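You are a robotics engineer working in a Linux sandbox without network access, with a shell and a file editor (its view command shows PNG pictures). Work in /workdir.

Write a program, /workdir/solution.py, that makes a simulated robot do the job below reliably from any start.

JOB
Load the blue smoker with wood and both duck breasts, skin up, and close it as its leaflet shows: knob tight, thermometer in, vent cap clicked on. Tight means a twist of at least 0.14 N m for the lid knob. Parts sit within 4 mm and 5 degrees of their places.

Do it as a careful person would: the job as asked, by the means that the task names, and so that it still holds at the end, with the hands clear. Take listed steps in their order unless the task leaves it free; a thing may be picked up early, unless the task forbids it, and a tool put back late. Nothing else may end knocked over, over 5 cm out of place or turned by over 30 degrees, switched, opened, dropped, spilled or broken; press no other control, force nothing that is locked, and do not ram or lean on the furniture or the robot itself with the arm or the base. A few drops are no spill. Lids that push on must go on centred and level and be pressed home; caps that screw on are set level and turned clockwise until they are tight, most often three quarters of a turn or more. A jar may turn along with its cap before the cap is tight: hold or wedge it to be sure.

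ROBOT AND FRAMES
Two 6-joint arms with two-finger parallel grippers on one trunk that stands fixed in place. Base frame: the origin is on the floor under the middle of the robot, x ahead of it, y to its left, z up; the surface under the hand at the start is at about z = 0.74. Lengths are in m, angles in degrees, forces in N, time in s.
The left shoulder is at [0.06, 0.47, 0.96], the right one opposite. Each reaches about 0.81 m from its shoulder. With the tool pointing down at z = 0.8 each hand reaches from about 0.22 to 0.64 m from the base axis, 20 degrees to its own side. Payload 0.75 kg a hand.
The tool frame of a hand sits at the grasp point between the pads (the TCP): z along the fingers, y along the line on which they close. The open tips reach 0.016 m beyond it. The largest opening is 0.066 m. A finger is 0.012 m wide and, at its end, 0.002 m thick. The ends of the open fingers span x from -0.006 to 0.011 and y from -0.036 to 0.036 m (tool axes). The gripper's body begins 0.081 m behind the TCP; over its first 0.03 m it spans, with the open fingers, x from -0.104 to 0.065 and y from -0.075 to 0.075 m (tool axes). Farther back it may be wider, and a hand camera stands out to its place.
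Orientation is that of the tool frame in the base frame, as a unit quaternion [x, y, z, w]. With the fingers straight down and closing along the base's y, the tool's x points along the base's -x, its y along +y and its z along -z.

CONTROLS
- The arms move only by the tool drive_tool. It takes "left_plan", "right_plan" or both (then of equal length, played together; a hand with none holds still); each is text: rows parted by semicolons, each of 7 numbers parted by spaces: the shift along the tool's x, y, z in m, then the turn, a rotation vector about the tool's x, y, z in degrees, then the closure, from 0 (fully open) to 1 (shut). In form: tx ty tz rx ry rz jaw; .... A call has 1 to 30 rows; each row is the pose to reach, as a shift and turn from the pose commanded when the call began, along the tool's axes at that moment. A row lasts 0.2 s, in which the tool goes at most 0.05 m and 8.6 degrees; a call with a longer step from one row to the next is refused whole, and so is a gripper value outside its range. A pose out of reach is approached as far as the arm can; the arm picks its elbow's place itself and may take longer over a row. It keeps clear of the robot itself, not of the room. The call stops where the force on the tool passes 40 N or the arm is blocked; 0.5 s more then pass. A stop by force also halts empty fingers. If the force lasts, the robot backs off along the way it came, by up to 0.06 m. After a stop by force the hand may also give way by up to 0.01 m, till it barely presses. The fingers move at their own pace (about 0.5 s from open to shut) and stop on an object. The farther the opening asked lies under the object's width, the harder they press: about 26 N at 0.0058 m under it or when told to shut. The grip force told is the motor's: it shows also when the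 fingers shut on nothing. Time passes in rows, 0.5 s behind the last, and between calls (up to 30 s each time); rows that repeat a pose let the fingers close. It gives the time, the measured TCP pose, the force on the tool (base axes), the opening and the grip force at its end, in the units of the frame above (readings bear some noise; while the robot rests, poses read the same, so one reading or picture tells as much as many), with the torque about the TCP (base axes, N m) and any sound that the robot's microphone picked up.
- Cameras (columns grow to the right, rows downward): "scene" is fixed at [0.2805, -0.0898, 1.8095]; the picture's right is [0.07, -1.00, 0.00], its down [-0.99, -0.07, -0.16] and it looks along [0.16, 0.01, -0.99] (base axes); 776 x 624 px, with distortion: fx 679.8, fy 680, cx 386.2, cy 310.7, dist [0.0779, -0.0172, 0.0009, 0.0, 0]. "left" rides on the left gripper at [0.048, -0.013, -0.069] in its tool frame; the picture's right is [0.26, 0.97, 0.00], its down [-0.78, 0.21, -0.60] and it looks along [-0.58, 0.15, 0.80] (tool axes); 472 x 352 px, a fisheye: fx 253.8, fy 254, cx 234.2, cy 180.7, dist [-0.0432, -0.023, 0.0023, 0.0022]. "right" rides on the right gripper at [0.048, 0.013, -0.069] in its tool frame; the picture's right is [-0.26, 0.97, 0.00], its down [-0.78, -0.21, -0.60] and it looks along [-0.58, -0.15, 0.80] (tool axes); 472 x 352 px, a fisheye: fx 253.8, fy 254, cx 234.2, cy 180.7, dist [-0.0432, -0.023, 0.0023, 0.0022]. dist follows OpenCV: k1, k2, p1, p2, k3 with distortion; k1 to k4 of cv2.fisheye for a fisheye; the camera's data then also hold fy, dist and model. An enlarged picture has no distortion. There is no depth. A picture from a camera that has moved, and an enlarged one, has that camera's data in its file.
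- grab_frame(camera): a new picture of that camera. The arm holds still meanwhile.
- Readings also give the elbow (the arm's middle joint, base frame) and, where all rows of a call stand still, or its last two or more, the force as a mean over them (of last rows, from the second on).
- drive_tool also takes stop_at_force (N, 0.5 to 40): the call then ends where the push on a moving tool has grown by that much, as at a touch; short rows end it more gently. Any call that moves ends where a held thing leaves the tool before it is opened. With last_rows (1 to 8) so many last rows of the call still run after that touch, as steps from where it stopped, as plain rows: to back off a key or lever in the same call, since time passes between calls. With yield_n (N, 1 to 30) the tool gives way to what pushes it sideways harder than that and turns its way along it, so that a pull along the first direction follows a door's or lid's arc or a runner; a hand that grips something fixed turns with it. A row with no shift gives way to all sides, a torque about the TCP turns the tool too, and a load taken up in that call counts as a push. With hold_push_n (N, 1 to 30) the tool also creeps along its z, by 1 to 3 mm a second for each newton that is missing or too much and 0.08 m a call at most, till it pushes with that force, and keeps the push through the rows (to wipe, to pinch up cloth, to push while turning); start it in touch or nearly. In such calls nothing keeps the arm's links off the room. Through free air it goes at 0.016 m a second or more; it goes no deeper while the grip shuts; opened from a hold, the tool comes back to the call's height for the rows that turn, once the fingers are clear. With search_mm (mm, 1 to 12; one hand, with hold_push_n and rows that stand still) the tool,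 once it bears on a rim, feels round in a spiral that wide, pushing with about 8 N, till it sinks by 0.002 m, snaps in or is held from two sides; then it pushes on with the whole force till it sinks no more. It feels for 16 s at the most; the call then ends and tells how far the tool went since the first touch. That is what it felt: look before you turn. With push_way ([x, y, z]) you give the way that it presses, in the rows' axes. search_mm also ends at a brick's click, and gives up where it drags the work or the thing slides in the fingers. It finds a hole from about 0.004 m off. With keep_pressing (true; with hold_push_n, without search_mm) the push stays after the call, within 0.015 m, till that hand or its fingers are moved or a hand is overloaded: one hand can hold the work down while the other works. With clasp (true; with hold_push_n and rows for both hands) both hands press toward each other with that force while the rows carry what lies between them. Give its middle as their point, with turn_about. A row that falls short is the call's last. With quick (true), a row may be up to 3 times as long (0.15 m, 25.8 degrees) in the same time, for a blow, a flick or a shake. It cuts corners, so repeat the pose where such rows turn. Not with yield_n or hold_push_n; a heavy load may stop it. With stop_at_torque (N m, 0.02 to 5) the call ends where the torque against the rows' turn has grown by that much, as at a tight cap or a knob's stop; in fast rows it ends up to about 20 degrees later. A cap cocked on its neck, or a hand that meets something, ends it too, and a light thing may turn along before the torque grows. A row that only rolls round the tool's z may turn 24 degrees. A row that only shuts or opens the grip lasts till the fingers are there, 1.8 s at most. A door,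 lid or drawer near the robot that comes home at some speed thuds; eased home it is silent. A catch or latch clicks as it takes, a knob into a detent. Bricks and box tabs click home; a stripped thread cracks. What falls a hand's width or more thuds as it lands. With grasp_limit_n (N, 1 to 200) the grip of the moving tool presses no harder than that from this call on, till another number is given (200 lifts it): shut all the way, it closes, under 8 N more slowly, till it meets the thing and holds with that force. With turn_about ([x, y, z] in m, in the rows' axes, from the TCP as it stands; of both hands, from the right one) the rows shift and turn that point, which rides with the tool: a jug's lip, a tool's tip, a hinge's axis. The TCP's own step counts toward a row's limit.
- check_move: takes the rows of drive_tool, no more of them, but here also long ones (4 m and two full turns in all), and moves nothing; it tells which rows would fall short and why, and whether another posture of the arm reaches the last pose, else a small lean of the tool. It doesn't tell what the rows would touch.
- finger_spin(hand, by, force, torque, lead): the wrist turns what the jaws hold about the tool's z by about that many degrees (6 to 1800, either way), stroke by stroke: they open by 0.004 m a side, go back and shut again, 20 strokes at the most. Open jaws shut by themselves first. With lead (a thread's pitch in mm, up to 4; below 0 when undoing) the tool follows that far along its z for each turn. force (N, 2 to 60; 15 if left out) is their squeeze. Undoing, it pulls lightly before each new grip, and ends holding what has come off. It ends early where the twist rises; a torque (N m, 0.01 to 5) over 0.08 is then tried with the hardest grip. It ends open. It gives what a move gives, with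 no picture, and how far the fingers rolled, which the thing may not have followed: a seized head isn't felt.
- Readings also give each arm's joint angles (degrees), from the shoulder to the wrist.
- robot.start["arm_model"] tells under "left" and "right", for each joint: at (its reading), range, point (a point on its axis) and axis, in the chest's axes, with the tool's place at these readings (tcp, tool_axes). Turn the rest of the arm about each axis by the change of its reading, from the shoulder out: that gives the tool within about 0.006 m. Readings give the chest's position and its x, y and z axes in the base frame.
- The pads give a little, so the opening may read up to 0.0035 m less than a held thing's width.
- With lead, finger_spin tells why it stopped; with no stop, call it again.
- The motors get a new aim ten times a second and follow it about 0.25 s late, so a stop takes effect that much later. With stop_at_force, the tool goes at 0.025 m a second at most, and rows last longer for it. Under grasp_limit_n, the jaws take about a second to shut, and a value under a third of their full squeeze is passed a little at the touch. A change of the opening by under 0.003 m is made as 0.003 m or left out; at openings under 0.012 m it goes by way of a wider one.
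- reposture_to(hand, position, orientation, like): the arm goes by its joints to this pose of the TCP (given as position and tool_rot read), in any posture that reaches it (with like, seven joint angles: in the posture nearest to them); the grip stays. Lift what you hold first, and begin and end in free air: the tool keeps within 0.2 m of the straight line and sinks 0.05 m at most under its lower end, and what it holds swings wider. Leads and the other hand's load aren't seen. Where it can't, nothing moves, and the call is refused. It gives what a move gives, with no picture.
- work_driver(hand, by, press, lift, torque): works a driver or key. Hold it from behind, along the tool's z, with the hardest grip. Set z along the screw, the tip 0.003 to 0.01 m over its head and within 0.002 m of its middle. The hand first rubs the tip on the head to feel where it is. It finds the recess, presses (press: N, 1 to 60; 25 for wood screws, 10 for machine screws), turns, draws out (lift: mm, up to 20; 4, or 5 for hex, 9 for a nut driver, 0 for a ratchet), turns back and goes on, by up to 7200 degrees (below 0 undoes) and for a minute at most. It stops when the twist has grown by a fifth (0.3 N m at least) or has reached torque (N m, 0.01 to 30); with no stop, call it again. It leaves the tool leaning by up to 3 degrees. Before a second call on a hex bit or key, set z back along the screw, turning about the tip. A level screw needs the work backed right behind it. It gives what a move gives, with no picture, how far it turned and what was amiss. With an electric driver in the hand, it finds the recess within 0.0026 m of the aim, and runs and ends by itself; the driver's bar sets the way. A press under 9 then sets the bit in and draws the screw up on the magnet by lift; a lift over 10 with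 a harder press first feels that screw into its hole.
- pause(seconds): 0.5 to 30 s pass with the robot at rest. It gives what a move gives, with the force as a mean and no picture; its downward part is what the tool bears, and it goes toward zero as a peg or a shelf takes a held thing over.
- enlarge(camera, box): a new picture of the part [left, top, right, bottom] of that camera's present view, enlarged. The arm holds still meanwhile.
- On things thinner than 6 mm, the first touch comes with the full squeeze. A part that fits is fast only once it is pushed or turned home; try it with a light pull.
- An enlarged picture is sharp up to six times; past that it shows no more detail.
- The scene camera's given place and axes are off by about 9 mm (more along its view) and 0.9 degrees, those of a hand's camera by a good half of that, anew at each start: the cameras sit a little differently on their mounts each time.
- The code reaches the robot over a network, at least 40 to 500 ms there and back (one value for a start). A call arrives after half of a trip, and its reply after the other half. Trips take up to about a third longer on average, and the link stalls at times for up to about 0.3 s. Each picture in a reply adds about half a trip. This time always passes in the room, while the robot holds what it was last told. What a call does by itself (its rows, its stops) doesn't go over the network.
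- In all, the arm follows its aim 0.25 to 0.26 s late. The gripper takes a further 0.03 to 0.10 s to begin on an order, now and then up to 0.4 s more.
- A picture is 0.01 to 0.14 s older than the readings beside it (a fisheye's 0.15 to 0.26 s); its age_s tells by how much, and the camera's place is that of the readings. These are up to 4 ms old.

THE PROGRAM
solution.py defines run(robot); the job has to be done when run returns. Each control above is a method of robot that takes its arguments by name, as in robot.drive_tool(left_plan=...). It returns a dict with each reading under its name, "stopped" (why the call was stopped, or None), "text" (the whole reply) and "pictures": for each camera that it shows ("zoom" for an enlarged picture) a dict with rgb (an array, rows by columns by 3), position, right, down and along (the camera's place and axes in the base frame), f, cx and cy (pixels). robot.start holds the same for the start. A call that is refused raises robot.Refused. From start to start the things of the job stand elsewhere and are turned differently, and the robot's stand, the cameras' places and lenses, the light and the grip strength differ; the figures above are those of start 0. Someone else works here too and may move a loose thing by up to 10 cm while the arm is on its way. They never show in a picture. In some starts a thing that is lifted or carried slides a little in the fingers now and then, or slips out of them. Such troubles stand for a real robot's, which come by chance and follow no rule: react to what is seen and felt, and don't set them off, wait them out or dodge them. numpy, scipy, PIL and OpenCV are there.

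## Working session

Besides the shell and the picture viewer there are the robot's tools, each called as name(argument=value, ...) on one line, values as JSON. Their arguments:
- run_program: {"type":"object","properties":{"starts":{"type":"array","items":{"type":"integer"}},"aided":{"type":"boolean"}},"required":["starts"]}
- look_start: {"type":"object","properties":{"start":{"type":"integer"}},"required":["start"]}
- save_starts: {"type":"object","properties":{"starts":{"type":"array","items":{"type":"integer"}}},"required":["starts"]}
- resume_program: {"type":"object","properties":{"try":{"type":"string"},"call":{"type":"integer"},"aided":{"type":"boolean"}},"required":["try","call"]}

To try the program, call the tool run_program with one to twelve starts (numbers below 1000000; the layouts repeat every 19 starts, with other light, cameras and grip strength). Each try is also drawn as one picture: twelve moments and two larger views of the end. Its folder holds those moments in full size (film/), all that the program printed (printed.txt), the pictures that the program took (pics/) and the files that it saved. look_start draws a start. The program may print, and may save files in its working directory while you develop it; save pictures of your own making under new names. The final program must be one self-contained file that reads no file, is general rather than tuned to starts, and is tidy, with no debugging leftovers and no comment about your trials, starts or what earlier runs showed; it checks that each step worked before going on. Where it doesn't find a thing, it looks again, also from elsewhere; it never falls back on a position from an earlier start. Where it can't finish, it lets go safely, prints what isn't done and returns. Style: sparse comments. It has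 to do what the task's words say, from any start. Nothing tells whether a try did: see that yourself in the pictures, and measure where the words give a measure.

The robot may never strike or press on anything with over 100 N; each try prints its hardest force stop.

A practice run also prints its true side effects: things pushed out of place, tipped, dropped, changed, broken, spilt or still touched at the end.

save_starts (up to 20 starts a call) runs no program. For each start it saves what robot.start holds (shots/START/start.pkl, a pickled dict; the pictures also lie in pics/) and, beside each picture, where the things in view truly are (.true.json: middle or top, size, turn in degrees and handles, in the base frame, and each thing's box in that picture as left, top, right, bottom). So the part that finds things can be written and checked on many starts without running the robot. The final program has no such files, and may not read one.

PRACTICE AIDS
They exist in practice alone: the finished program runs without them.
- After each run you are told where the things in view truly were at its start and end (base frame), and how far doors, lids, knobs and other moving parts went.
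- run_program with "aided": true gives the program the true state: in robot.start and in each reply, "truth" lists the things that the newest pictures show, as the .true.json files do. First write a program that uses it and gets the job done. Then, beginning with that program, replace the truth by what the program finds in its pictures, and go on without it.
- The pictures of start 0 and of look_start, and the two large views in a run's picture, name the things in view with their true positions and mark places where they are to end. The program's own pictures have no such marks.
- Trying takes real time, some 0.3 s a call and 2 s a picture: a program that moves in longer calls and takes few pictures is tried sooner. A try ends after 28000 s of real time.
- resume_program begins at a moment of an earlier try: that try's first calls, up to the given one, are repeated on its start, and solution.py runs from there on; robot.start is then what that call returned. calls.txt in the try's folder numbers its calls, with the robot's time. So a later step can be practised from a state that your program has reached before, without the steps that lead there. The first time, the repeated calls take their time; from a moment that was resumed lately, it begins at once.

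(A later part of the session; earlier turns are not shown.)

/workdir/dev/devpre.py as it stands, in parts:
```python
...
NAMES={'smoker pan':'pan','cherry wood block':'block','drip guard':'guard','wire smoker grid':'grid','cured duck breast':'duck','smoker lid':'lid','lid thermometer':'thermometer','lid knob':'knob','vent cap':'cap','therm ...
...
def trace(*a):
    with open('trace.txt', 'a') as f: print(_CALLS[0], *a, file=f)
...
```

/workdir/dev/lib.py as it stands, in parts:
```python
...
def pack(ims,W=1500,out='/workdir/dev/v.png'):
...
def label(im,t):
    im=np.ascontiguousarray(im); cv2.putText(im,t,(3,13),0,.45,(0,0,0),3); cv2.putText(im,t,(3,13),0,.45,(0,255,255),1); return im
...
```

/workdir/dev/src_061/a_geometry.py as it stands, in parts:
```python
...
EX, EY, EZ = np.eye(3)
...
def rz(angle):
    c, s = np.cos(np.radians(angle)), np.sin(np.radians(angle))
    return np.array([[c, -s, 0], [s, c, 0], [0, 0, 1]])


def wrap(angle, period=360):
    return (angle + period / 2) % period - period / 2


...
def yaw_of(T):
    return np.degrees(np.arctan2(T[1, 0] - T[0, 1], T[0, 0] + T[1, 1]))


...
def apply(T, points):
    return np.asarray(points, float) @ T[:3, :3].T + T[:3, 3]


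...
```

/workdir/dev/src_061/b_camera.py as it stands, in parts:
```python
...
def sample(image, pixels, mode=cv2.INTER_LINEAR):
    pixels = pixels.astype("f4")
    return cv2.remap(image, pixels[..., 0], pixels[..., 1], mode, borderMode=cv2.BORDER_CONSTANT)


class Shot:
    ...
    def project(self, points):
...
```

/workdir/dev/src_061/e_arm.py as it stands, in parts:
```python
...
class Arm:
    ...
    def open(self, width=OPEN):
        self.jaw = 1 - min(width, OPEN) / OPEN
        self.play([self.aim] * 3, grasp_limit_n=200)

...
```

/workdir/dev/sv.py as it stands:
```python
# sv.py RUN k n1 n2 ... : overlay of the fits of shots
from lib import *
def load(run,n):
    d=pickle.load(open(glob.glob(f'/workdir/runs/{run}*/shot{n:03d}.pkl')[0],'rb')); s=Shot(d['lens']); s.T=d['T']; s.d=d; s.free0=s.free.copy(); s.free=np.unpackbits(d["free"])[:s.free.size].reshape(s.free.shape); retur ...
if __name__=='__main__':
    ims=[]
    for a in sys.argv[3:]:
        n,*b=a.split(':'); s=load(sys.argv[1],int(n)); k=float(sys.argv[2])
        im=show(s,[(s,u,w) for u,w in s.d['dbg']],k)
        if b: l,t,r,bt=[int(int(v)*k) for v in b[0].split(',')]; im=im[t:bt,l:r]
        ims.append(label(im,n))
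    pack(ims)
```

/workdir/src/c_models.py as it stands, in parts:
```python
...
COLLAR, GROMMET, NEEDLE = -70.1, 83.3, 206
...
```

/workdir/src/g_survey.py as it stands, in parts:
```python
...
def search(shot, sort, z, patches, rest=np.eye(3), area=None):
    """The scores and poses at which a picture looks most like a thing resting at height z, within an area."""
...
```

```bash
cd /workdir/dev; cat > d3.py <<'EOF'
from sv import *
ims=[]
run=sys.argv[1]
for n in map(int,sys.argv[2:]):
    s=load(run,n); T=s.d['state']['thermometer'][1]; c=s.project(apply(T,[0,0,52.8])); r=int(norm(s.project(apply(T,[22,0,52.8]))-c))+3
    im=s.lens['rgb'][:,:,::-1]; x,y=c.astype(int); im=np.pad(im,((r,r),(r,r),(0,0)))[y:y+2*r,x:x+2*r]
    ims.append(label(cv2.resize(im,(240,240),interpolation=cv2.INTER_CUBIC),'%d r=%d'%(n,r)))
pack(ims)
EOF
python3 d3.py 062_start201 303 304 306 309 312 315 321 330 336; grep -h "  dial" ../runs/062_start201/trace.txt | tr '\n' ' '; grep -n "dial" ../src/*.py | cut -c1-150
```

```text
950   dial 7.6 952   dial 0.1 955   dial 0.1 958   dial 0.0 961   dial 0.2 966   dial -0.1 974   dial 46.2 978   dial 46.2 983   dial 0.5 985   dial 0.3 991   dial -1.0 999   dial 59.5 1004   dial -58.5 1006   dial -58.6 1011   dial -58.0 1019   dial 8.7 1024   dial -67.5 1026   dial -67.2 1033   dial -66.9 1041   dial -144.2 1076   dial -176.0 1091   dial -14.2 ../src/f_world.py:123:            self.read_dial(shot, thing, 20 if shot.fisheye else 180)
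../src/f_world.py:126:    def read_dial(self, shot, thing, limit):
../src/f_world.py:138:        trace("  dial", round(angle, 1))  # DEV
../src/h_plan.py:24:    """Holds from which the last joint alone turns a knob or dial."""
../src/k_job.py:402:    def square_dial(self):
../src/k_job.py:403:        """Turns the thermometer in its grommet until its dial reads the right way round."""
../src/k_job.py:404:        dial = self.things["thermometer"]
../src/k_job.py:405:        arm, hold = plan_touch(self.arms, dial, DIAL_RIM, self.layout(dial))
../src/k_job.py:406:        self.enclose(arm, dial, hold)
../src/k_job.py:407:        angle = yaw_of(self.belief[dial.name])
../src/k_job.py:409:        self.grip(arm, dial)
../src/k_job.py:412:        self.belief.value[dial.name] = self.belief[dial.name] @ pose(R=rz(-angle))
../src/k_job.py:440:            self.square_dial()
```

View /workdir/dev/v.png

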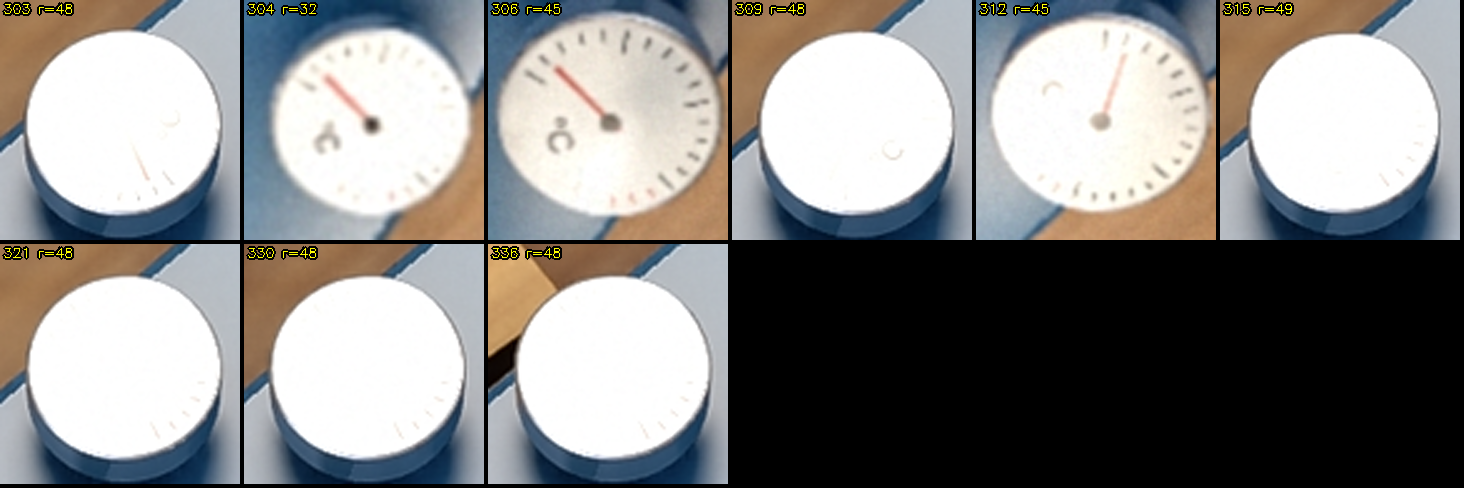

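```bash
cd /workdir/dev; cat > d4.py <<'EOF'
from sv import *
import re
rows=[]
for d in sorted(glob.glob('/workdir/runs/059*')+glob.glob('/workdir/runs/06[12]*')):
    n=None; run=d.split('/')[-1]
    for l in open(d+'/trace.txt'):
        m=re.search(r'(look \w+|zoom|SURVEY) #(\d+)',l)
        if m: n=int(m.group(2))
        if '  dial' in l:
            try: s=load(run,n)
            except IndexError: continue
            tr=[t for t in s.d['truth'] if NAMES.get(t['name'])=='thermometer']
            if not tr: continue
            T=s.d['state']['thermometer'][1]
            if norm(T[:2,3]-np.array(tr[0]['centre'][:2])*1000)>25: continue
            red=lambda p: -sample(s.tones,s.project(apply(T,p+52.8*EZ))).sum(2)
            radii=np.linspace(3,11.5,12); axes=np.array([rz(NEEDLE+a).T for a in range(360)])
            rays=red(radii[:,None]*axes[:,None,0]); prof=gaussian_filter1d(np.percentile(rays-np.median(rays,0),30,axis=1),2,mode='wrap'); a=prof.argmax()
            far=abs(wrap(np.arange(360)-a))>25
            rows.append((run[-3:],n,s.fisheye,prof.max(),prof[far].max(),wrap(yaw_of(T)+a-tr[0]['yaw'])))
pickle.dump(rows,open('dial_rows.pkl','wb'))
for fe in (True,False):
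    R=[r for r in rows if r[2]==fe]; good=np.array([r[3:5] for r in R if abs(r[5])<8])
    print('fisheye',fe,len(R),'good pct',np.percentile(good[:,0],[0,1,3,10,50,90]),'ratio',np.percentile(good[:,1]/good[:,0],[50,90,97,100]))
    for r in R:
        if abs(r[5])>=8: print('  bad',r[0],r[1],'%.3f %.3f %.0f'%r[3:])
EOF
python3 d4.py
```

```text
fisheye True 183 good pct [0.03 0.15 0.18 0.32 0.54 0.83] ratio [0.03 0.11 0.27 0.48]
  bad 183 228 0.001 0.000 65
fisheye False 67 good pct [0.02 0.02 0.02 0.05 0.33 0.59] ratio [0.01 0.03 0.07 0.22]
  bad 201 309 0.002 0.001 71
  bad 201 315 0.000 0.000 75
  bad 201 321 0.000 0.000 -86
  bad 201 330 0.000 0.000 102
  bad 201 336 0.000 0.000 95
  bad 206 237 0.236 0.008 -17
```

```bash
cd /workdir/dev; sed -n 3127,3870p ../runs/062_start202/trace.txt | grep -v "^[0-9]*   fit\| play \| jump " | awk '/    as/ && $0 ~ / -0.0[0-9] ->/ {next} /    as/ {n++; if(n>5) next} /FIND|zoom/{n=0} {print}' | cut -c1-170 | head -90
```

```text
774 !!! forced drop of the lid 
779 SURVEY #248
779 FIND lid area [(0.42, array([332.,  94.]), 0), (0.39, array([306., -16.]), 0), (0.31, array([250.,  94.]), 0), (0.17, array([430.,  12.]), 0)]
780 zoom #249
780    as 33 [327.   73.5 810.2] None False 0.6 -> [320.2  60.3 805.7] 40
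781 zoom #250
781    as 33 [303.7 -25.2 774.2] None False 0.53 -> [298.8 -27.4 773.2] 42
781    as 33 [302.6 -29.8 792.2] None False 0.52 -> [297.5 -33.  790.1] 44
782 zoom #251
783 zoom #252
783 FIND lid area [(0.34, array([340., 108.]), 0), (0.25, array([306.,   4.]), 0), (0.19, array([258.,  82.]), 0), (0.15, array([394.,  42.]), 0)]
784 zoom #253
784    as 33 [329.5  70.3 810.2] None False 0.59 -> [320.2  60.2 806.1] 40
785 zoom #254
785    as 0 [302.8 -10.4 795.1] pan True 0.06 -> [302.8 -10.4 795.1] 0
785    as 0 [304.3  -3.8 770. ] None False 0.42 -> [298.9  -6.6 766.6] 3
785    as 33 [302.7 -22.7 792.2] None False 0.43 -> [290.6 -30.6 788.7] 42
786 zoom #255
787 zoom #256
787 MERIT lid 0.25 0.33
788 zoom #257
789 zoom #258
789 FIND lid area [(0.42, array([332.,  94.]), 0), (0.39, array([306., -16.]), 0), (0.31, array([250.,  94.]), 0), (0.17, array([430.,  12.]), 0)]
790 zoom #259
790    as 17 [333.3  99.9 753.1] None False 0.48 -> [328.9  77.8 754.3] 37
790    as 17 [331.7  93.2 771.1] None False 0.88 -> [326.3  71.  773.8] 38
790    as 33 [330.2  86.8 774.2] None False 0.88 -> [326.3  70.9 774. ] 38
790    as 33 [328.6  80.2 792.2] None False 0.88 -> [326.2  70.6 774.8] 38
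790    as 33 [327.   73.5 810.2] None False 0.59 -> [320.   60.  806.7] 40
790   AUDIT lid vs world err [ 3.4 -1.6 -4.6] yaw -0.2 tilt est 37.9 true 38 
790 MERIT lid 0.54 0.33
790 FIND knob area [(0.67, array([223.8,  50. ]), 90), (0.65, array([208.3,  65.2]), 61), (0.61, array([218.,  54.]), 0), (0.6, array([216.,  52.]), 180), (0.59, array([2
791 zoom #260
791    as 90 [225.6  35.4 805.3] None False 0.59 -> [228.3  39.6 806.6] 87
792 zoom #261
792    as 61 [209.8  50.3 796.5] None False 0.43 -> [208.7  49.  795.9] 56
793 zoom #262
794 zoom #263
794    as 180 [217.6  37.3 815.3] None False 0.49 -> [223.9  36.6 815.2] 174
795 zoom #264
795    as 0 [295.6  14.4 787.9] None False 0.38 -> [301.4  11.2 788.1] 8
796 zoom #265
796    as 90 [283.8   3.  805.5] None False 0.59 -> [294.    0.5 805.6] 88
797 zoom #266
798 zoom #267
798    as 61 [316.4  18.5 796.7] None False 0.44 -> [320.1  17.7 797.1] 53
799 zoom #268
799 FIND knob area [(0.37, array([304.,  24.]), 0), (0.33, array([392., -42.]), 0), (0.3, array([390.,   2.]), 0), (0.29, array([214.,  48.]), 0)]
800 zoom #269
801 zoom #270
802 zoom #271
803 zoom #272
803    as 0 [215.7  33.5 787.8] None False 0.43 -> [220.2  35.7 788. ] 4
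803 FIND knob area [(0.67, array([223.8,  50. ]), 90), (0.65, array([198.,  48.]), 61), (0.65, array([419.8,   2. ]), 90), (0.6, array([216.,  52.]), 180), (0.59, array([
804 zoom #273
804    as 90 [225.6  35.4 805.3] None False 0.45 -> [228.9  41.1 807.3] 84
805 zoom #274
805    as 61 [199.8  33.5 796.6] None False 0.52 -> [196.3  34.2 796.8] 65
806 zoom #275
806    as 90 [412.2 -10.4 805.5] None False 0.61 -> [412.   -9.8 805.8] 97
807 zoom #276
807    as 180 [217.6  37.3 815.3] None False 0.06 -> [217.6  37.3 815.3] 180
808 zoom #277
809 zoom #278
810 zoom #279
810    as 61 [316.4  18.6 796.7] None False 0.36 -> [320.   18.  797.2] 53
811 zoom #280
811    as 180 [295.6  18.3 815.4] None False 0.06 -> [295.6  18.3 815.4] 180
812 zoom #281
812    as 61 [270.3  14.5 796.6] None False 0.43 -> [271.8  17.1 797.5] 62
812   AUDIT knob vs world err [ 123.1 -128.    50.1] yaw 27.0 tilt est 96.9 true 0 
812 MERIT knob 0.38 0.33
812 GRASP lid left (-150, 5, 10) [326.3  71.  773.8]
815 look left #282 at [337.4 107.2 921.5] q [ -37.8   14.5  110.2  -51.7   49.6 -109.1]
816   miss [ 3.  -2.   6.2 -0.9 -0.8  0.1] q [ 0.1 -0.5 -0.3 -0.5 -0.1  0.6] way [1 0 0 1 1 0]
817 look left #283 at [337.3 103.5 882.9] q [ -38.7   19.3  110.9  -53.7   46.2 -105.6]
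818   miss [ 0.5 -1.1  2.8 -0.3 -0.5 -0.3] q [-0.1 -0.3 -0.1  0.   0.   0.2] way [1 0 0 1 1 0]
819 look left #284 at [334.8 104.8 847.2] q [-38.8  23.5 112.3 -58.   43.5 -99.5]
820   miss [ 1.  -0.4  1.  -0.2 -0.2 -0.2] q [ 0.1  0.  -0.2  0.1  0.2  0.2] way [0 0 0 1 1 0]
821   miss [-1.   2.1 -2.2  0.3  0.1  0. ] q [ 0.1  0.1  0.3  0.1 -0.1  0. ] way [1 0 0 0 1 1]
822   miss [-0.3  0.6 -0.8  0.3  0.   0. ] q [-0.1 -0.   0.   0.4 -0.1 -0.5] way [0 0 0 1 1 0]
823   miss [ 1.1 -0.8  1.1 -0.3 -0.3  0.2] q [ 0.  -0.1 -0.  -0.5 -0.2  0.4] way [1 0 0 1 1 0]
824   miss [ 0.4  0.5  0.8 -0.2 -0.2 -0.3] q [ 0.1 -0.1  0.  -0.1  0.2  0.6] way [0 0 0 0 0 0]
825 look left #285 at [334.6 106.5 823.2] q [-38.6  26.9 112.9 -62.   42.  -94.2]
825   AUDIT lid vs world err [ 3.7 -3.6 -0.3] yaw 0.4 tilt est 36.3 true 38 
825   grasp miss [ 0.1  0.6  0.5 -0.2 -0.4 -0.2]
827   miss [-0.4 -0.4 -1.5 -0.   0.1 -0.2] q [-0.   0.3 -0.1 -0.1  0.1  0.3] way [0 1 1 0 0 1]
828 look left #286 at [333.7 106.3 843.4] q [-38.6  24.1 112.4 -58.6  43.8 -98.6]
829   miss [ 0.8  0.9  0.   0.2 -0.2  0.1] q [ 0.  -0.1  0.   0.4 -0.2 -0.2] way [0 1 1 0 0 1]
830   miss [-0.7 -0.2 -2.5 -0.   0.3 -0.1] q [-0.   0.2  0.1 -0.1  0.   0.1] way [0 0 1 0 0 1]
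```

```bash
cd /workdir/dev; f=../runs/062_start205/trace.txt; grep -n "FORCED\|!!!\|MERIT\|GRASP knob\|AUDIT knob\|SURVEY" $f | awk -F: '$1>1300' | cut -c1-150 | head -90
```

```text
1339:437 FORCED DROP guard 95 [ 293.3 -160.6  853.6]
1342:439 !!! forced drop of the guard 
1347:444 SURVEY #127
1839:452 MERIT guard 0.44 0.33
1933:484 SURVEY #143
2000:504 MERIT knob 0 0.33
2023:507   AUDIT knob vs world err [ 1.8 -3.8 -1.5] yaw -32.7 tilt est 179.6 true 68 
2024:507 MERIT knob 0.49 0.33
2201:569 SURVEY #184
2278:592 MERIT knob 0.24 0.33
2295:595   AUDIT knob vs world err [ 1.8 -3.8 -1.5] yaw -4.6 tilt est 179.5 true 68 
2296:595 MERIT knob 0.56 0.33
2358:617 FORCED DROP grid 126 [ 407.4 -132.1  829. ]
2361:619 !!! forced drop of the grid 
2368:625 SURVEY #215
2520:626 MERIT grid 0.55 0.33
2598:649 MERIT knob 0 0.33
2615:652   AUDIT knob vs world err [ 1.8 -3.7 -1.5] yaw -5.3 tilt est 179.6 true 68 
2616:652 MERIT knob 0.52 0.33
2697:682 SURVEY #248
2773:705 MERIT knob 0.11 0.33
2790:708   AUDIT knob vs world err [ 1.3 -4.  -1.5] yaw 49.2 tilt est 180.0 true 68 
2791:708 MERIT knob 0.59 0.33
2936:759 SURVEY #287
3010:782 MERIT knob 0.3 0.33
3027:785   AUDIT knob vs world err [ 2.8 -3.1 -1.5] yaw -16.8 tilt est 179.6 true 68 
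3028:785 MERIT knob 0.53 0.33
3166:829 SURVEY #325
3243:852 MERIT knob 0.21 0.33
3260:855   AUDIT knob vs world err [ 2.1 -3.  -1.5] yaw -5.9 tilt est 179.6 true 68 
3261:855 MERIT knob 0.58 0.33
3406:904 SURVEY #365
3483:927 MERIT knob 0.25 0.33
3500:930   AUDIT knob vs world err [ 2.3 -2.6 -1.5] yaw -20.8 tilt est 179.6 true 68 
3501:930 MERIT knob 0.49 0.33
3588:958 SURVEY #400
3664:981 MERIT knob 0 0.33
3681:984   AUDIT knob vs world err [ 2.  -2.6 -1.5] yaw -23.1 tilt est 179.5 true 68 
3682:984 MERIT knob 0.52 0.33
3735:1005 FORCED DROP lid 77 [348.   -7.5 855.2]
3738:1007 !!! forced drop of the lid 
3743:1012 SURVEY #431
3814:1013 MERIT lid 0.54 0.33
3891:1036 MERIT knob 0 0.33
3908:1039   AUDIT knob vs world err [ 2.2 -2.6 -1.5] yaw -16.3 tilt est 179.6 true 68 
3909:1039 MERIT knob 0.55 0.33
3988:1074 SURVEY #464
4065:1097 MERIT knob 0 0.33
4082:1100   AUDIT knob vs world err [ 1.7 -1.9 -1.5] yaw -40.0 tilt est 179.5 true 68 
4083:1100 MERIT knob 0.52 0.33
4197:1143 SURVEY #504
4272:1166 MERIT knob 0 0.33
4289:1169   AUDIT knob vs world err [ 1.5 -2.5 -1.5] yaw 82.2 tilt est 179.6 true 68 
4290:1169 MERIT knob 0.54 0.33
4297:1171 GRASP knob right (-135, 145, 7) [ 284.6 -202.5  767.5]
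4317:1178 !!! the knob is not where it was 
4321:1181 SURVEY #533
4366:1194 MERIT knob 0 0.33
4385:1197   AUDIT knob vs world err [ 1.5 -2.9 -1.5] yaw 61.9 tilt est 179.8 true 68 
4386:1197 MERIT knob 0.48 0.33
4393:1199 GRASP knob right (90, 145, 7) [ 284.5 -203.   767.5]
4405:1204 !!! the knob is not where it was 
4409:1207 SURVEY #551
4454:1220 MERIT knob 0 0.33
4471:1223   AUDIT knob vs world err [ 1.7 -2.4 -1.5] yaw 74.4 tilt est 179.7 true 68 
4472:1223 MERIT knob 0.47 0.33
4479:1225 GRASP knob right (-90, 145, 7) [ 284.8 -202.4  767.5]
4493:1230 !!! the knob is not where it was 
4505:1240 SURVEY #569
4548:1252 MERIT knob 0 0.33
4568:1255   AUDIT knob vs world err [ 1.4 -4.2 -1.5] yaw -87.4 tilt est 179.7 true 68 
4569:1255 MERIT knob 0.57 0.33
4576:1257 GRASP knob right (45, 155, 7) [ 284.4 -204.2  767.5]
4589:1262 !!! the knob is not where it was 
4593:1265 SURVEY #586
4638:1278 MERIT knob 0 0.33
4655:1281   AUDIT knob vs world err [ 1.  -4.2 -1.5] yaw 13.5 tilt est 179.9 true 68 
4656:1281 MERIT knob 0.54 0.33
4663:1283 GRASP knob right (90, 145, 7) [ 284.  -204.2  767.5]
4680:1290 !!! the knob is not where it was 
4684:1293 SURVEY #605
4694:1294 GRASP knob right (-135, 135, 7) [ 282.4 -202.2  767.5]
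4734:1309   AUDIT knob vs world err [-4.4  4.9 -1.3] yaw -48.0 tilt est 179.8 true 68 
4737:1310 !!! the fingers closed to 27 mm on the knob 
4742:1314 SURVEY #611
4803:1332   AUDIT knob vs world err [-0.9 -2.2 -0.2] yaw 87.6 tilt est 88.7 true 99 
4804:1332 MERIT knob 0.42 0.33
4810:1333 GRASP knob right (180, 85, 7) [ 290.1 -190.4  757.5]
4823:1338 !!! the knob is not where it was 
```

```bash
cd /workdir/dev; f=../runs/062_start205/trace.txt; sed -n 1933,2024p $f | grep -v " play \| jump \|BAD 0.0 " | cut -c1-190 | head -70; python3 sv.py 062_start205 0.8 144 145 146 161 527 528 529
```

```text
484 SURVEY #143
484   fit lid BAD 0.92 196 [-0.1  0.2  0.6  0.  -0.  -0. ] sd [0.7 0.8 1.6 0.1 0.1 0.1]
484   fit pan BAD 0.75 243 [-0.1  0.3 -1.2  0.  -0.  -0. ] sd [0.4 0.4 1.6 0.2 0.2 0.1]
484   fit stand BAD 0.84 99 [ 0.1  0.2 -0.  -0.1 -0.   0. ] sd [0.8 0.4 3.9 0.3 0.3 0.3]
484   fit guard BAD 0.86 150 [ 0.1  1.2  1.2 -0.  -0.   0.1] sd [1.1 1.1 1.9 0.2 0.2 0.4]
484   fit grid BAD 0.91 265 [ 0.1  0.1 -0.2  0.  -0.   0. ] sd [0.7 0.3 1.7 0.1 0.1 0.1]
484   fit board BAD 0.97 138 [-0.   0.2 -0.1  0.   0.  -0. ] sd [0.4 0.5 1.3 0.1 0.2 0.1]
484   fit knob BAD 0.11 7 [0.  0.  0.2 0.  0.  0. ] sd [0.5 0.4 8.6 0.6 0.6 1.9]
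485 zoom #144
485   fit knob BAD 0.04 1 [-0.  -0.   0.4  0.  -0.  -0. ] sd [0.5 0.4 8.6 0.6 0.6 1.9]
485 FIND knob area [(0.67, array([ 297.9, -193.1]), 90), (0.65, array([ 266.7, -193.9]), 61), (0.63, array([ 282., -200.]), 0), (0.59, array([ 282., -198.]), 180), (0.26, array([ 266.4, -157
486 zoom #145
486   fit knob BAD 0.35 26 [-2.8  0.3 -1.1  0.1 -0.1  6.2] sd [3.9 3.9 8.5 2.1 2.1 9. ]
486    as 90 [ 297.9 -193.1  757.5] None True 0.0 -> [ 297.9 -193.1  757.5] 90
487 zoom #146
487   fit knob BAD 0.38 29 [ 1.6 -2.2 -1.3  0.6  0.5 -8.2] sd [3.9 3.9 8.6 2.1 2.1 9. ]
487    as 61 [ 266.7 -193.9  748.7] None True 0.0 -> [ 266.7 -193.9  748.7] 61
488 zoom #147
488   fit knob BAD 0.38 23 [ 0.2 -2.1  2.   0.   0.   0.2] sd [3.9 3.9 8.6 0.6 0.6 9. ]
488    as 0 [ 282. -200.  740.] None True 0.0 -> [ 282. -200.  740.] 0
489 zoom #148
489   fit knob BAD 0.29 23 [ 1.  -3.8  1.5 -0.1  0.1  0.2] sd [3.9 3.9 8.4 2.1 2.1 9. ]
489    as 180 [ 282.  -198.   767.5] None True 0.1 -> [ 282.  -198.   767.5] 180
490 zoom #149
490    as 90 [ 266.4 -157.5  757.5] None False -0.04 -> [ 266.4 -157.5  757.5] 90
491 zoom #150
491   fit knob ok 0.4 26 [ 2.2 -0.5  1.4 -0.3 -5.   0.9] sd [3.9 4.  9.1 7.  7.  9. ]
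491    as 90 [ 307.9 -321.4  794.2] None False 0.36 -> [ 310.1 -322.   794.6] 95
492 zoom #151
492   fit knob BAD 0.12 10 [-1.1 -3.6  0.3 -0.2 -0.2 -7.2] sd [3.9 3.9 8.5 2.1 2.1 9. ]
492    as 90 [ 265.5 -171.2  757.5] None True 0.0 -> [ 265.5 -171.2  757.5] 90
493 zoom #152
493   fit knob BAD 0.19 11 [  0.8  11.1   1.8 -11.2   0.8  -1.8] sd [3.9 3.9 9.4 7.  7.  9. ]
493    as 61 [ 264.  -156.   748.7] None False -0.04 -> [ 264.  -156.   748.7] 61
494 zoom #153
494   fit knob BAD 0.09 6 [ 1.1 -1.9  0.2  0.1  0.1  2.8] sd [3.9 3.9 8.6 2.1 2.1 9. ]
494    as 61 [ 297.9 -172.2  748.7] None True 0.0 -> [ 297.9 -172.2  748.7] 61
494 FIND knob area [(0.59, array([ 282., -200.]), 0)]
495 zoom #154
495   fit knob BAD 0.37 22 [ 0.3 -2.1  1.3  0.   0.   0. ] sd [3.9 3.9 8.6 0.6 0.6 9. ]
495    as 0 [ 282. -200.  740.] None True 0.0 -> [ 282. -200.  740.] 0
495 FIND knob area [(0.67, array([ 297.9, -193.1]), 90), (0.65, array([ 266.7, -193.9]), 61), (0.59, array([ 282., -198.]), 180), (0.27, array([ 309.8, -388. ]), 90), (0.26, array([ 266.4, -
496 zoom #155
496   fit knob BAD 0.33 25 [-2.9  0.2  0.  -0.1  0.2  6.3] sd [3.9 3.9 8.5 2.1 2.1 9. ]
496    as 90 [ 297.9 -193.1  757.5] None True 0.0 -> [ 297.9 -193.1  757.5] 90
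497 zoom #156
497   fit knob BAD 0.34 25 [  2.   -1.7  -1.2   0.4   0.1 -10.7] sd [3.9 3.9 8.6 2.1 2.1 9. ]
497    as 61 [ 266.7 -193.9  748.7] None True 0.0 -> [ 266.7 -193.9  748.7] 61
498 zoom #157
498   fit knob BAD 0.26 21 [ 0.9 -3.7  1.1 -0.3 -0.1  0.6] sd [3.9 3.9 8.4 2.1 2.1 9. ]
498    as 180 [ 282.  -198.   767.5] None True 0.1 -> [ 282.  -198.   767.5] 180
499 zoom #158
499   fit knob BAD 0.37 22 [ 3.1 -3.2  2.3  0.  -5.   1.3] sd [3.9 4.2 9.1 7.  7.  9. ]
499    as 90 [ 307.9 -381.1  794.1] None False -0.04 -> [ 307.9 -381.1  794.1] 90
500 zoom #159
500    as 90 [ 266.4 -157.5  757.5] None False -0.04 -> [ 266.4 -157.5  757.5] 90
501 zoom #160
501   fit knob BAD 0.38 21 [ 2.2 -0.5  1.4 -0.3 -5.2  0.8] sd [3.9 4.  9.1 7.  7.  9. ]
501    as 90 [ 307.9 -321.4  794.2] None False -0.04 -> [ 307.9 -321.4  794.2] 90
502 zoom #161
502    as 61 [ 264.  -156.   748.7] None False -0.04 -> [ 264.  -156.   748.7] 61
503 zoom #162
503   fit knob BAD 0.28 20 [ 5.9  1.1  0.8 -0.   1.   0.5] sd [5.5 4.9 8.6 2.1 2.1 9. ]
503    as 61 [ 706.  -554.   748.7] None True 0.0 -> [ 706.  -554.   748.7] 61
504 zoom #163
504   fit knob BAD 0.09 6 [ 1.4 -1.9  0.1  0.1  0.1  2.3] sd [3.9 3.9 8.6 2.1 2.1 9. ]
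504    as 61 [ 297.9 -172.2  748.7] None True 0.0 -> [ 297.9 -172.2  748.7] 61
504 MERIT knob 0 0.33
507 look right #164 at [ 200.7 -199.2  981. ] q [ 58.   -5.6 112.3   8.   76.7  56.9]
507   fit right ok 0.98 103 [0. 0. 0. 0. 0. 0.] sd [0.1 0.1 0.2 0.1 0.1 0.1]
```

View /workdir/dev/v.png

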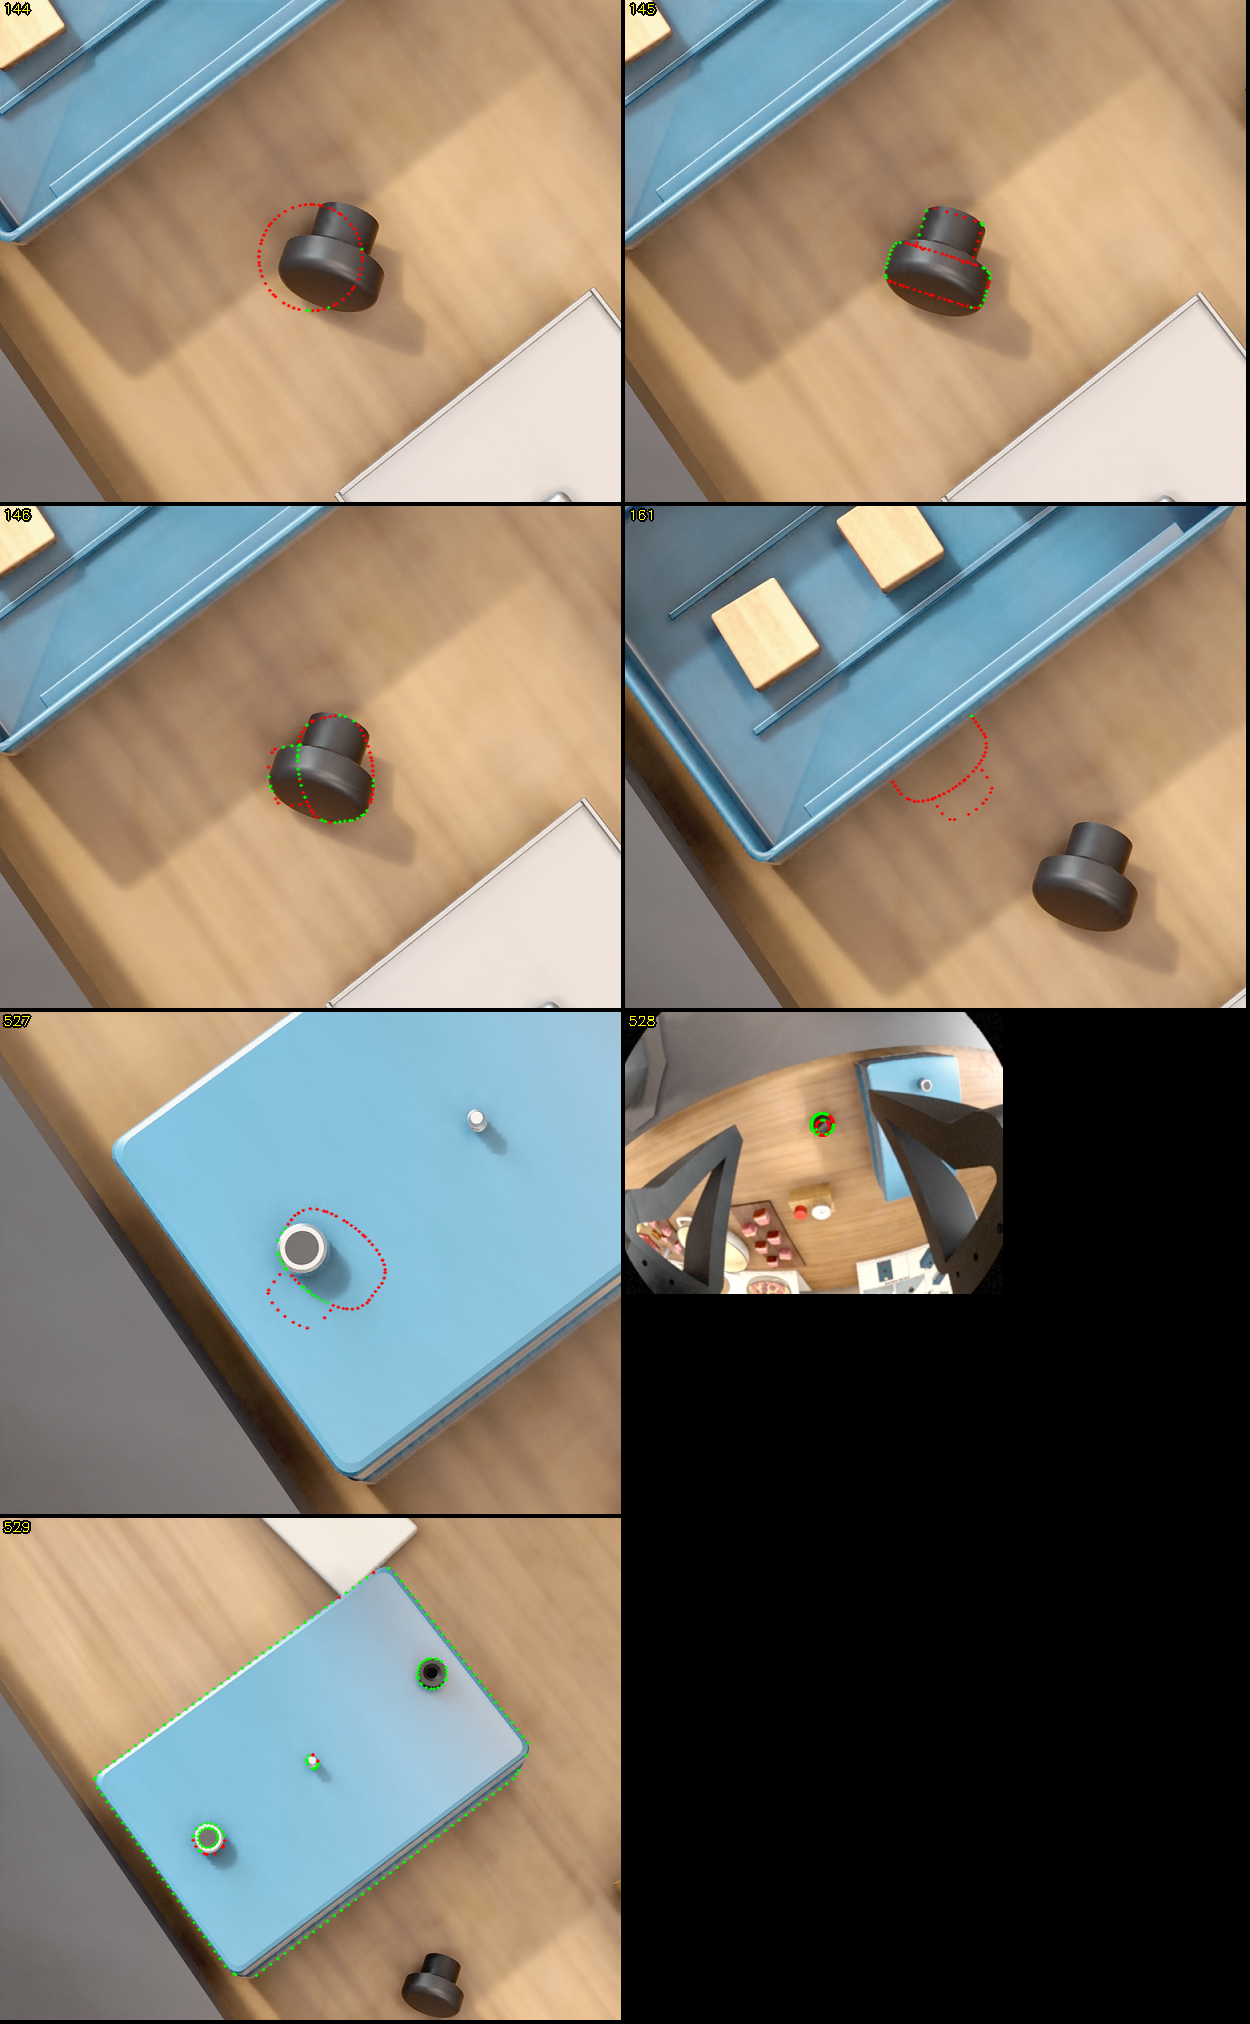

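```bash
cd /workdir/runs; for s in knob cap thermometer block; do echo $s; for d in 0[3-6]*/; do grep -h "AUDIT $s.* vs world" $d/trace.txt 2>/dev/null | sed -E 's/.*true ([0-9]+).*/\1/' | awk '$1>30' | sort -un | tr '\n' ' ' | awk -v d=$d 'NF{print "  ",d,$0}'; done; done; python3 - <<'EOF'
import json,glob
print(sorted(glob.glob('/workdir/runs/0[3-6]*/shot001.pkl'))[:3])
EOF
```

```text
knob
   037_start108/ 65 
   062_start205/ 68 99 
   062_start207/ 65 74 
   062_start210/ 65 
cap
   032_start33/ 89 104 180 
   062_start201/ 90 
thermometer
   032_start33/ 95 
   037_start110/ 180 
   037_start114/ 180 
   039_start110/ 68 106 180 
block
   040_start117/ 33 
['/workdir/runs/035_start30/shot001.pkl', '/workdir/runs/035_start32/shot001.pkl', '/workdir/runs/035_start34/shot001.pkl']
```

```bash
cd /workdir/dev; f=../runs/062_start207/trace.txt; grep -n "FORCED\|!!!\|MERIT\|GRASP stand\|AUDIT stand\|STATE" $f | tail -32 | cut -c1-170; echo; f=../runs/062_start210/trace.txt; grep -n "FORCED\|!!!\|MERIT\|GRASP\|AUDIT guard vs world" $f | awk -F: '$1>1000' | head -60 | cut -c1-150
```

```text
2953:671 FORCED DROP grid 89 [ 380.5 -141.3  830.9]
2956:673 !!! forced drop of the grid 
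3163:680 MERIT grid 0.55 0.33
3280:716 STATE [('grid', 'pan', 0, 46.5)]
3404:760 STATE [('duck', 'pan', 46.6, 49.5)]
3539:801 MERIT board 0.84 0.33
3550:802 STATE [('duck', 'pan', -46.6, 49.5)]
3714:852 STATE [('duck', 'pan', -46.6, 49.5)]
3829:886 STATE [('lid', 'pan', 0, 55)]
3870:904 FORCED DROP lid 144 [387.8  10.2 853.8]
3873:906 !!! forced drop of the lid 
4370:919 MERIT lid 0.51 0.33
4412:925   AUDIT stand vs world err [-1.5 -0.  -1.6] yaw -0.2 tilt est 0.5 true 0 
4413:925 MERIT stand 0.47 0.33
4443:933 MERIT cap 0.77 0.33
4533:967 STATE [('duck', 'pan', 46.6, 49.5)]
4656:1006 STATE [('lid', 'pan', 0, 55)]
4807:1064 !!! the left arm stopped: stopped in row 15 (left hand): the held thing left the tool; the commanded pose is now the measured one 
4904:1071 MERIT lid 0.66 0.33
4914:1072 STATE [('lid', 'pan', 0, 55)]
5013:1109 STATE [('knob', 'lid', 0, 44)]
5140:1159 MERIT knob 0.21 0.33
5206:1179 MERIT knob 0.14 0.33
5248:1182 MERIT knob 0.32 0.33
5298:1186 MERIT knob 0.37 0.33
5305:1188 STATE [('knob', 'lid', 0, 44)]
5383:1219 STATE [('knob', 'lid', 0, 44)]
5476:1255 STATE [('cap', 'lid', -70.1, 41.5)]
5561:1303 STATE [('cap', 'lid', -70.1, 41.5)]
5671:1342 STATE [('thermometer', 'lid', 83.3, 14)]
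5718:1361 STATE [('thermometer', 'lid', 83.3, 14)]
5840:1400 STATE []

1107:347 GRASP guard right (-90, 0, 10) [ 304.8 -422.5  739.8]
1139:358   AUDIT guard vs world err [2.4 1.5 0.2] yaw 0.0 tilt est 0.1 true 0 
1150:363 FORCED DROP guard 113 [ 300.9 -166.3  852. ]
1153:365 !!! forced drop of the guard 
1649:378   AUDIT guard vs world err [-0.7  3.8  3. ] yaw -0.9 tilt est 17.3 true 16 
1650:378 MERIT guard 0.49 0.33
1658:378 GRASP guard right (90, 0, 10) [ 320.9 -196.3  766.3]
1695:391   AUDIT guard vs world err [-0.8  2.3 -0.3] yaw -0.1 tilt est 15.9 true 16 
1712:398   AUDIT guard vs world err [ 2.4  1.  -1.5] yaw 0.2 tilt est 0.8 true 1 
1732:406   AUDIT guard vs world err [ 4.5 -3.5 -8.7] yaw 2.7 tilt est 0.0 true 6 
1811:432 MERIT knob 0.15 0.33
1861:435 MERIT knob 0.09 0.33
1914:439 MERIT knob 0.16 0.33
1958:443 MERIT knob 0.15 0.33
2003:447 MERIT knob 0.2 0.33
2053:451 MERIT knob 0 0.33
2102:455 MERIT knob 0 0.33
2152:459 MERIT knob 0.07 0.33
2184:463 MERIT knob 0.2 0.33
2213:467 MERIT knob 0.17 0.33
2242:471 MERIT knob 0.18 0.33
2276:475 MERIT knob 0 0.33
2303:479 MERIT knob 0 0.33
2336:483 MERIT knob 0.16 0.33
2364:487 MERIT knob 0 0.33
2432:510 MERIT knob 0.17 0.33
2449:511 GRASP guard right (90, 0, 10) [ 306.7 -424.5  739.8]
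2474:522   AUDIT guard vs world err [  0.8 -14.5  -8.6] yaw -0.7 tilt est 0.0 true 6 
2523:537 !!! the guard is not seen in the hand 
2547:545   AUDIT guard vs world err [  0.7 -28.    0.6] yaw 0.3 tilt est 5.0 true 5 
2552:547   AUDIT guard vs world err [  0.2 -27.9  -2.3] yaw 0.5 tilt est 0.1 true 0 
2572:555   AUDIT guard vs world err [  2.9 -38.6  -7.6] yaw 1.5 tilt est 0.0 true 5 
2645:580 MERIT knob 0.1 0.33
2926:589   AUDIT guard vs world err [ 3.2  2.2 -7.5] yaw 0.5 tilt est 0.0 true 5 
2927:589 MERIT guard 0.44 0.33
2996:611 MERIT knob 0.18 0.33
3013:612 GRASP guard right (90, 5, 10) [ 309.3 -406.8  740. ]
3029:619 !!! the guard is not where it was 
3100:644 MERIT knob 0.19 0.33
3174:666 MERIT knob 0.19 0.33
3191:667 GRASP guard right (-90, 5, 10) [ 308.1 -410.4  740. ]
3215:677 !!! the right hand bears on something 
3292:706 MERIT knob 0.18 0.33
3366:728 MERIT knob 0.21 0.33
3383:729 GRASP guard right (-90, 5, 10) [ 308.1 -408.6  739.9]
3408:738 !!! the fingers meet something beside the guard 
3479:763 MERIT knob 0.2 0.33
3554:786 MERIT knob 0.2 0.33
3571:787 GRASP guard right (90, 5, 10) [ 308.6 -408.5  740. ]
3591:796 !!! the fingers meet something beside the guard 
3664:821 MERIT knob 0.16 0.33
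3851:831   AUDIT guard vs world err [ 3.5  3.  -7.5] yaw 0.9 tilt est 0.0 true 5 
3852:831 MERIT guard 0.46 0.33
3921:853 MERIT knob 0.14 0.33
3938:854 GRASP guard right (90, 10, 10) [ 313.5 -404.   740. ]
3965:866   AUDIT guard vs world err [ 0.7 -5.6 -7.4] yaw -1.2 tilt est 0.0 true 5 
4316:976 MERIT knob 0.4 0.33
4335:978 GRASP guard right (90, 10, 10) [296.6 -48.4 743.8]
4370:991   AUDIT guard vs world err [-0.3  1.4  0.4] yaw -0.0 tilt est 0.2 true 0 
4429:1009 GRASP grid right (0, 0, 10) [ 544.8 -236.   740.3]
```

```bash
cd /workdir; ls; wc -l src/*.py; ls runs 2>/dev/null | tail -3; df -h /workdir | tail -1
```

```text
dev
pics
runs
shots
solution.py
src
start0
   174 src/a_geometry.py
   123 src/b_camera.py
   206 src/c_models.py
   116 src/d_belief.py
   232 src/e_arm.py
   255 src/f_world.py
   401 src/g_survey.py
   159 src/h_plan.py
   263 src/i_hands.py
   479 src/k_job.py
     4 src/z_run.py
  2412 total
062_start208
062_start209
062_start210
/dev/vda        252G   49G   33G  61% /
```

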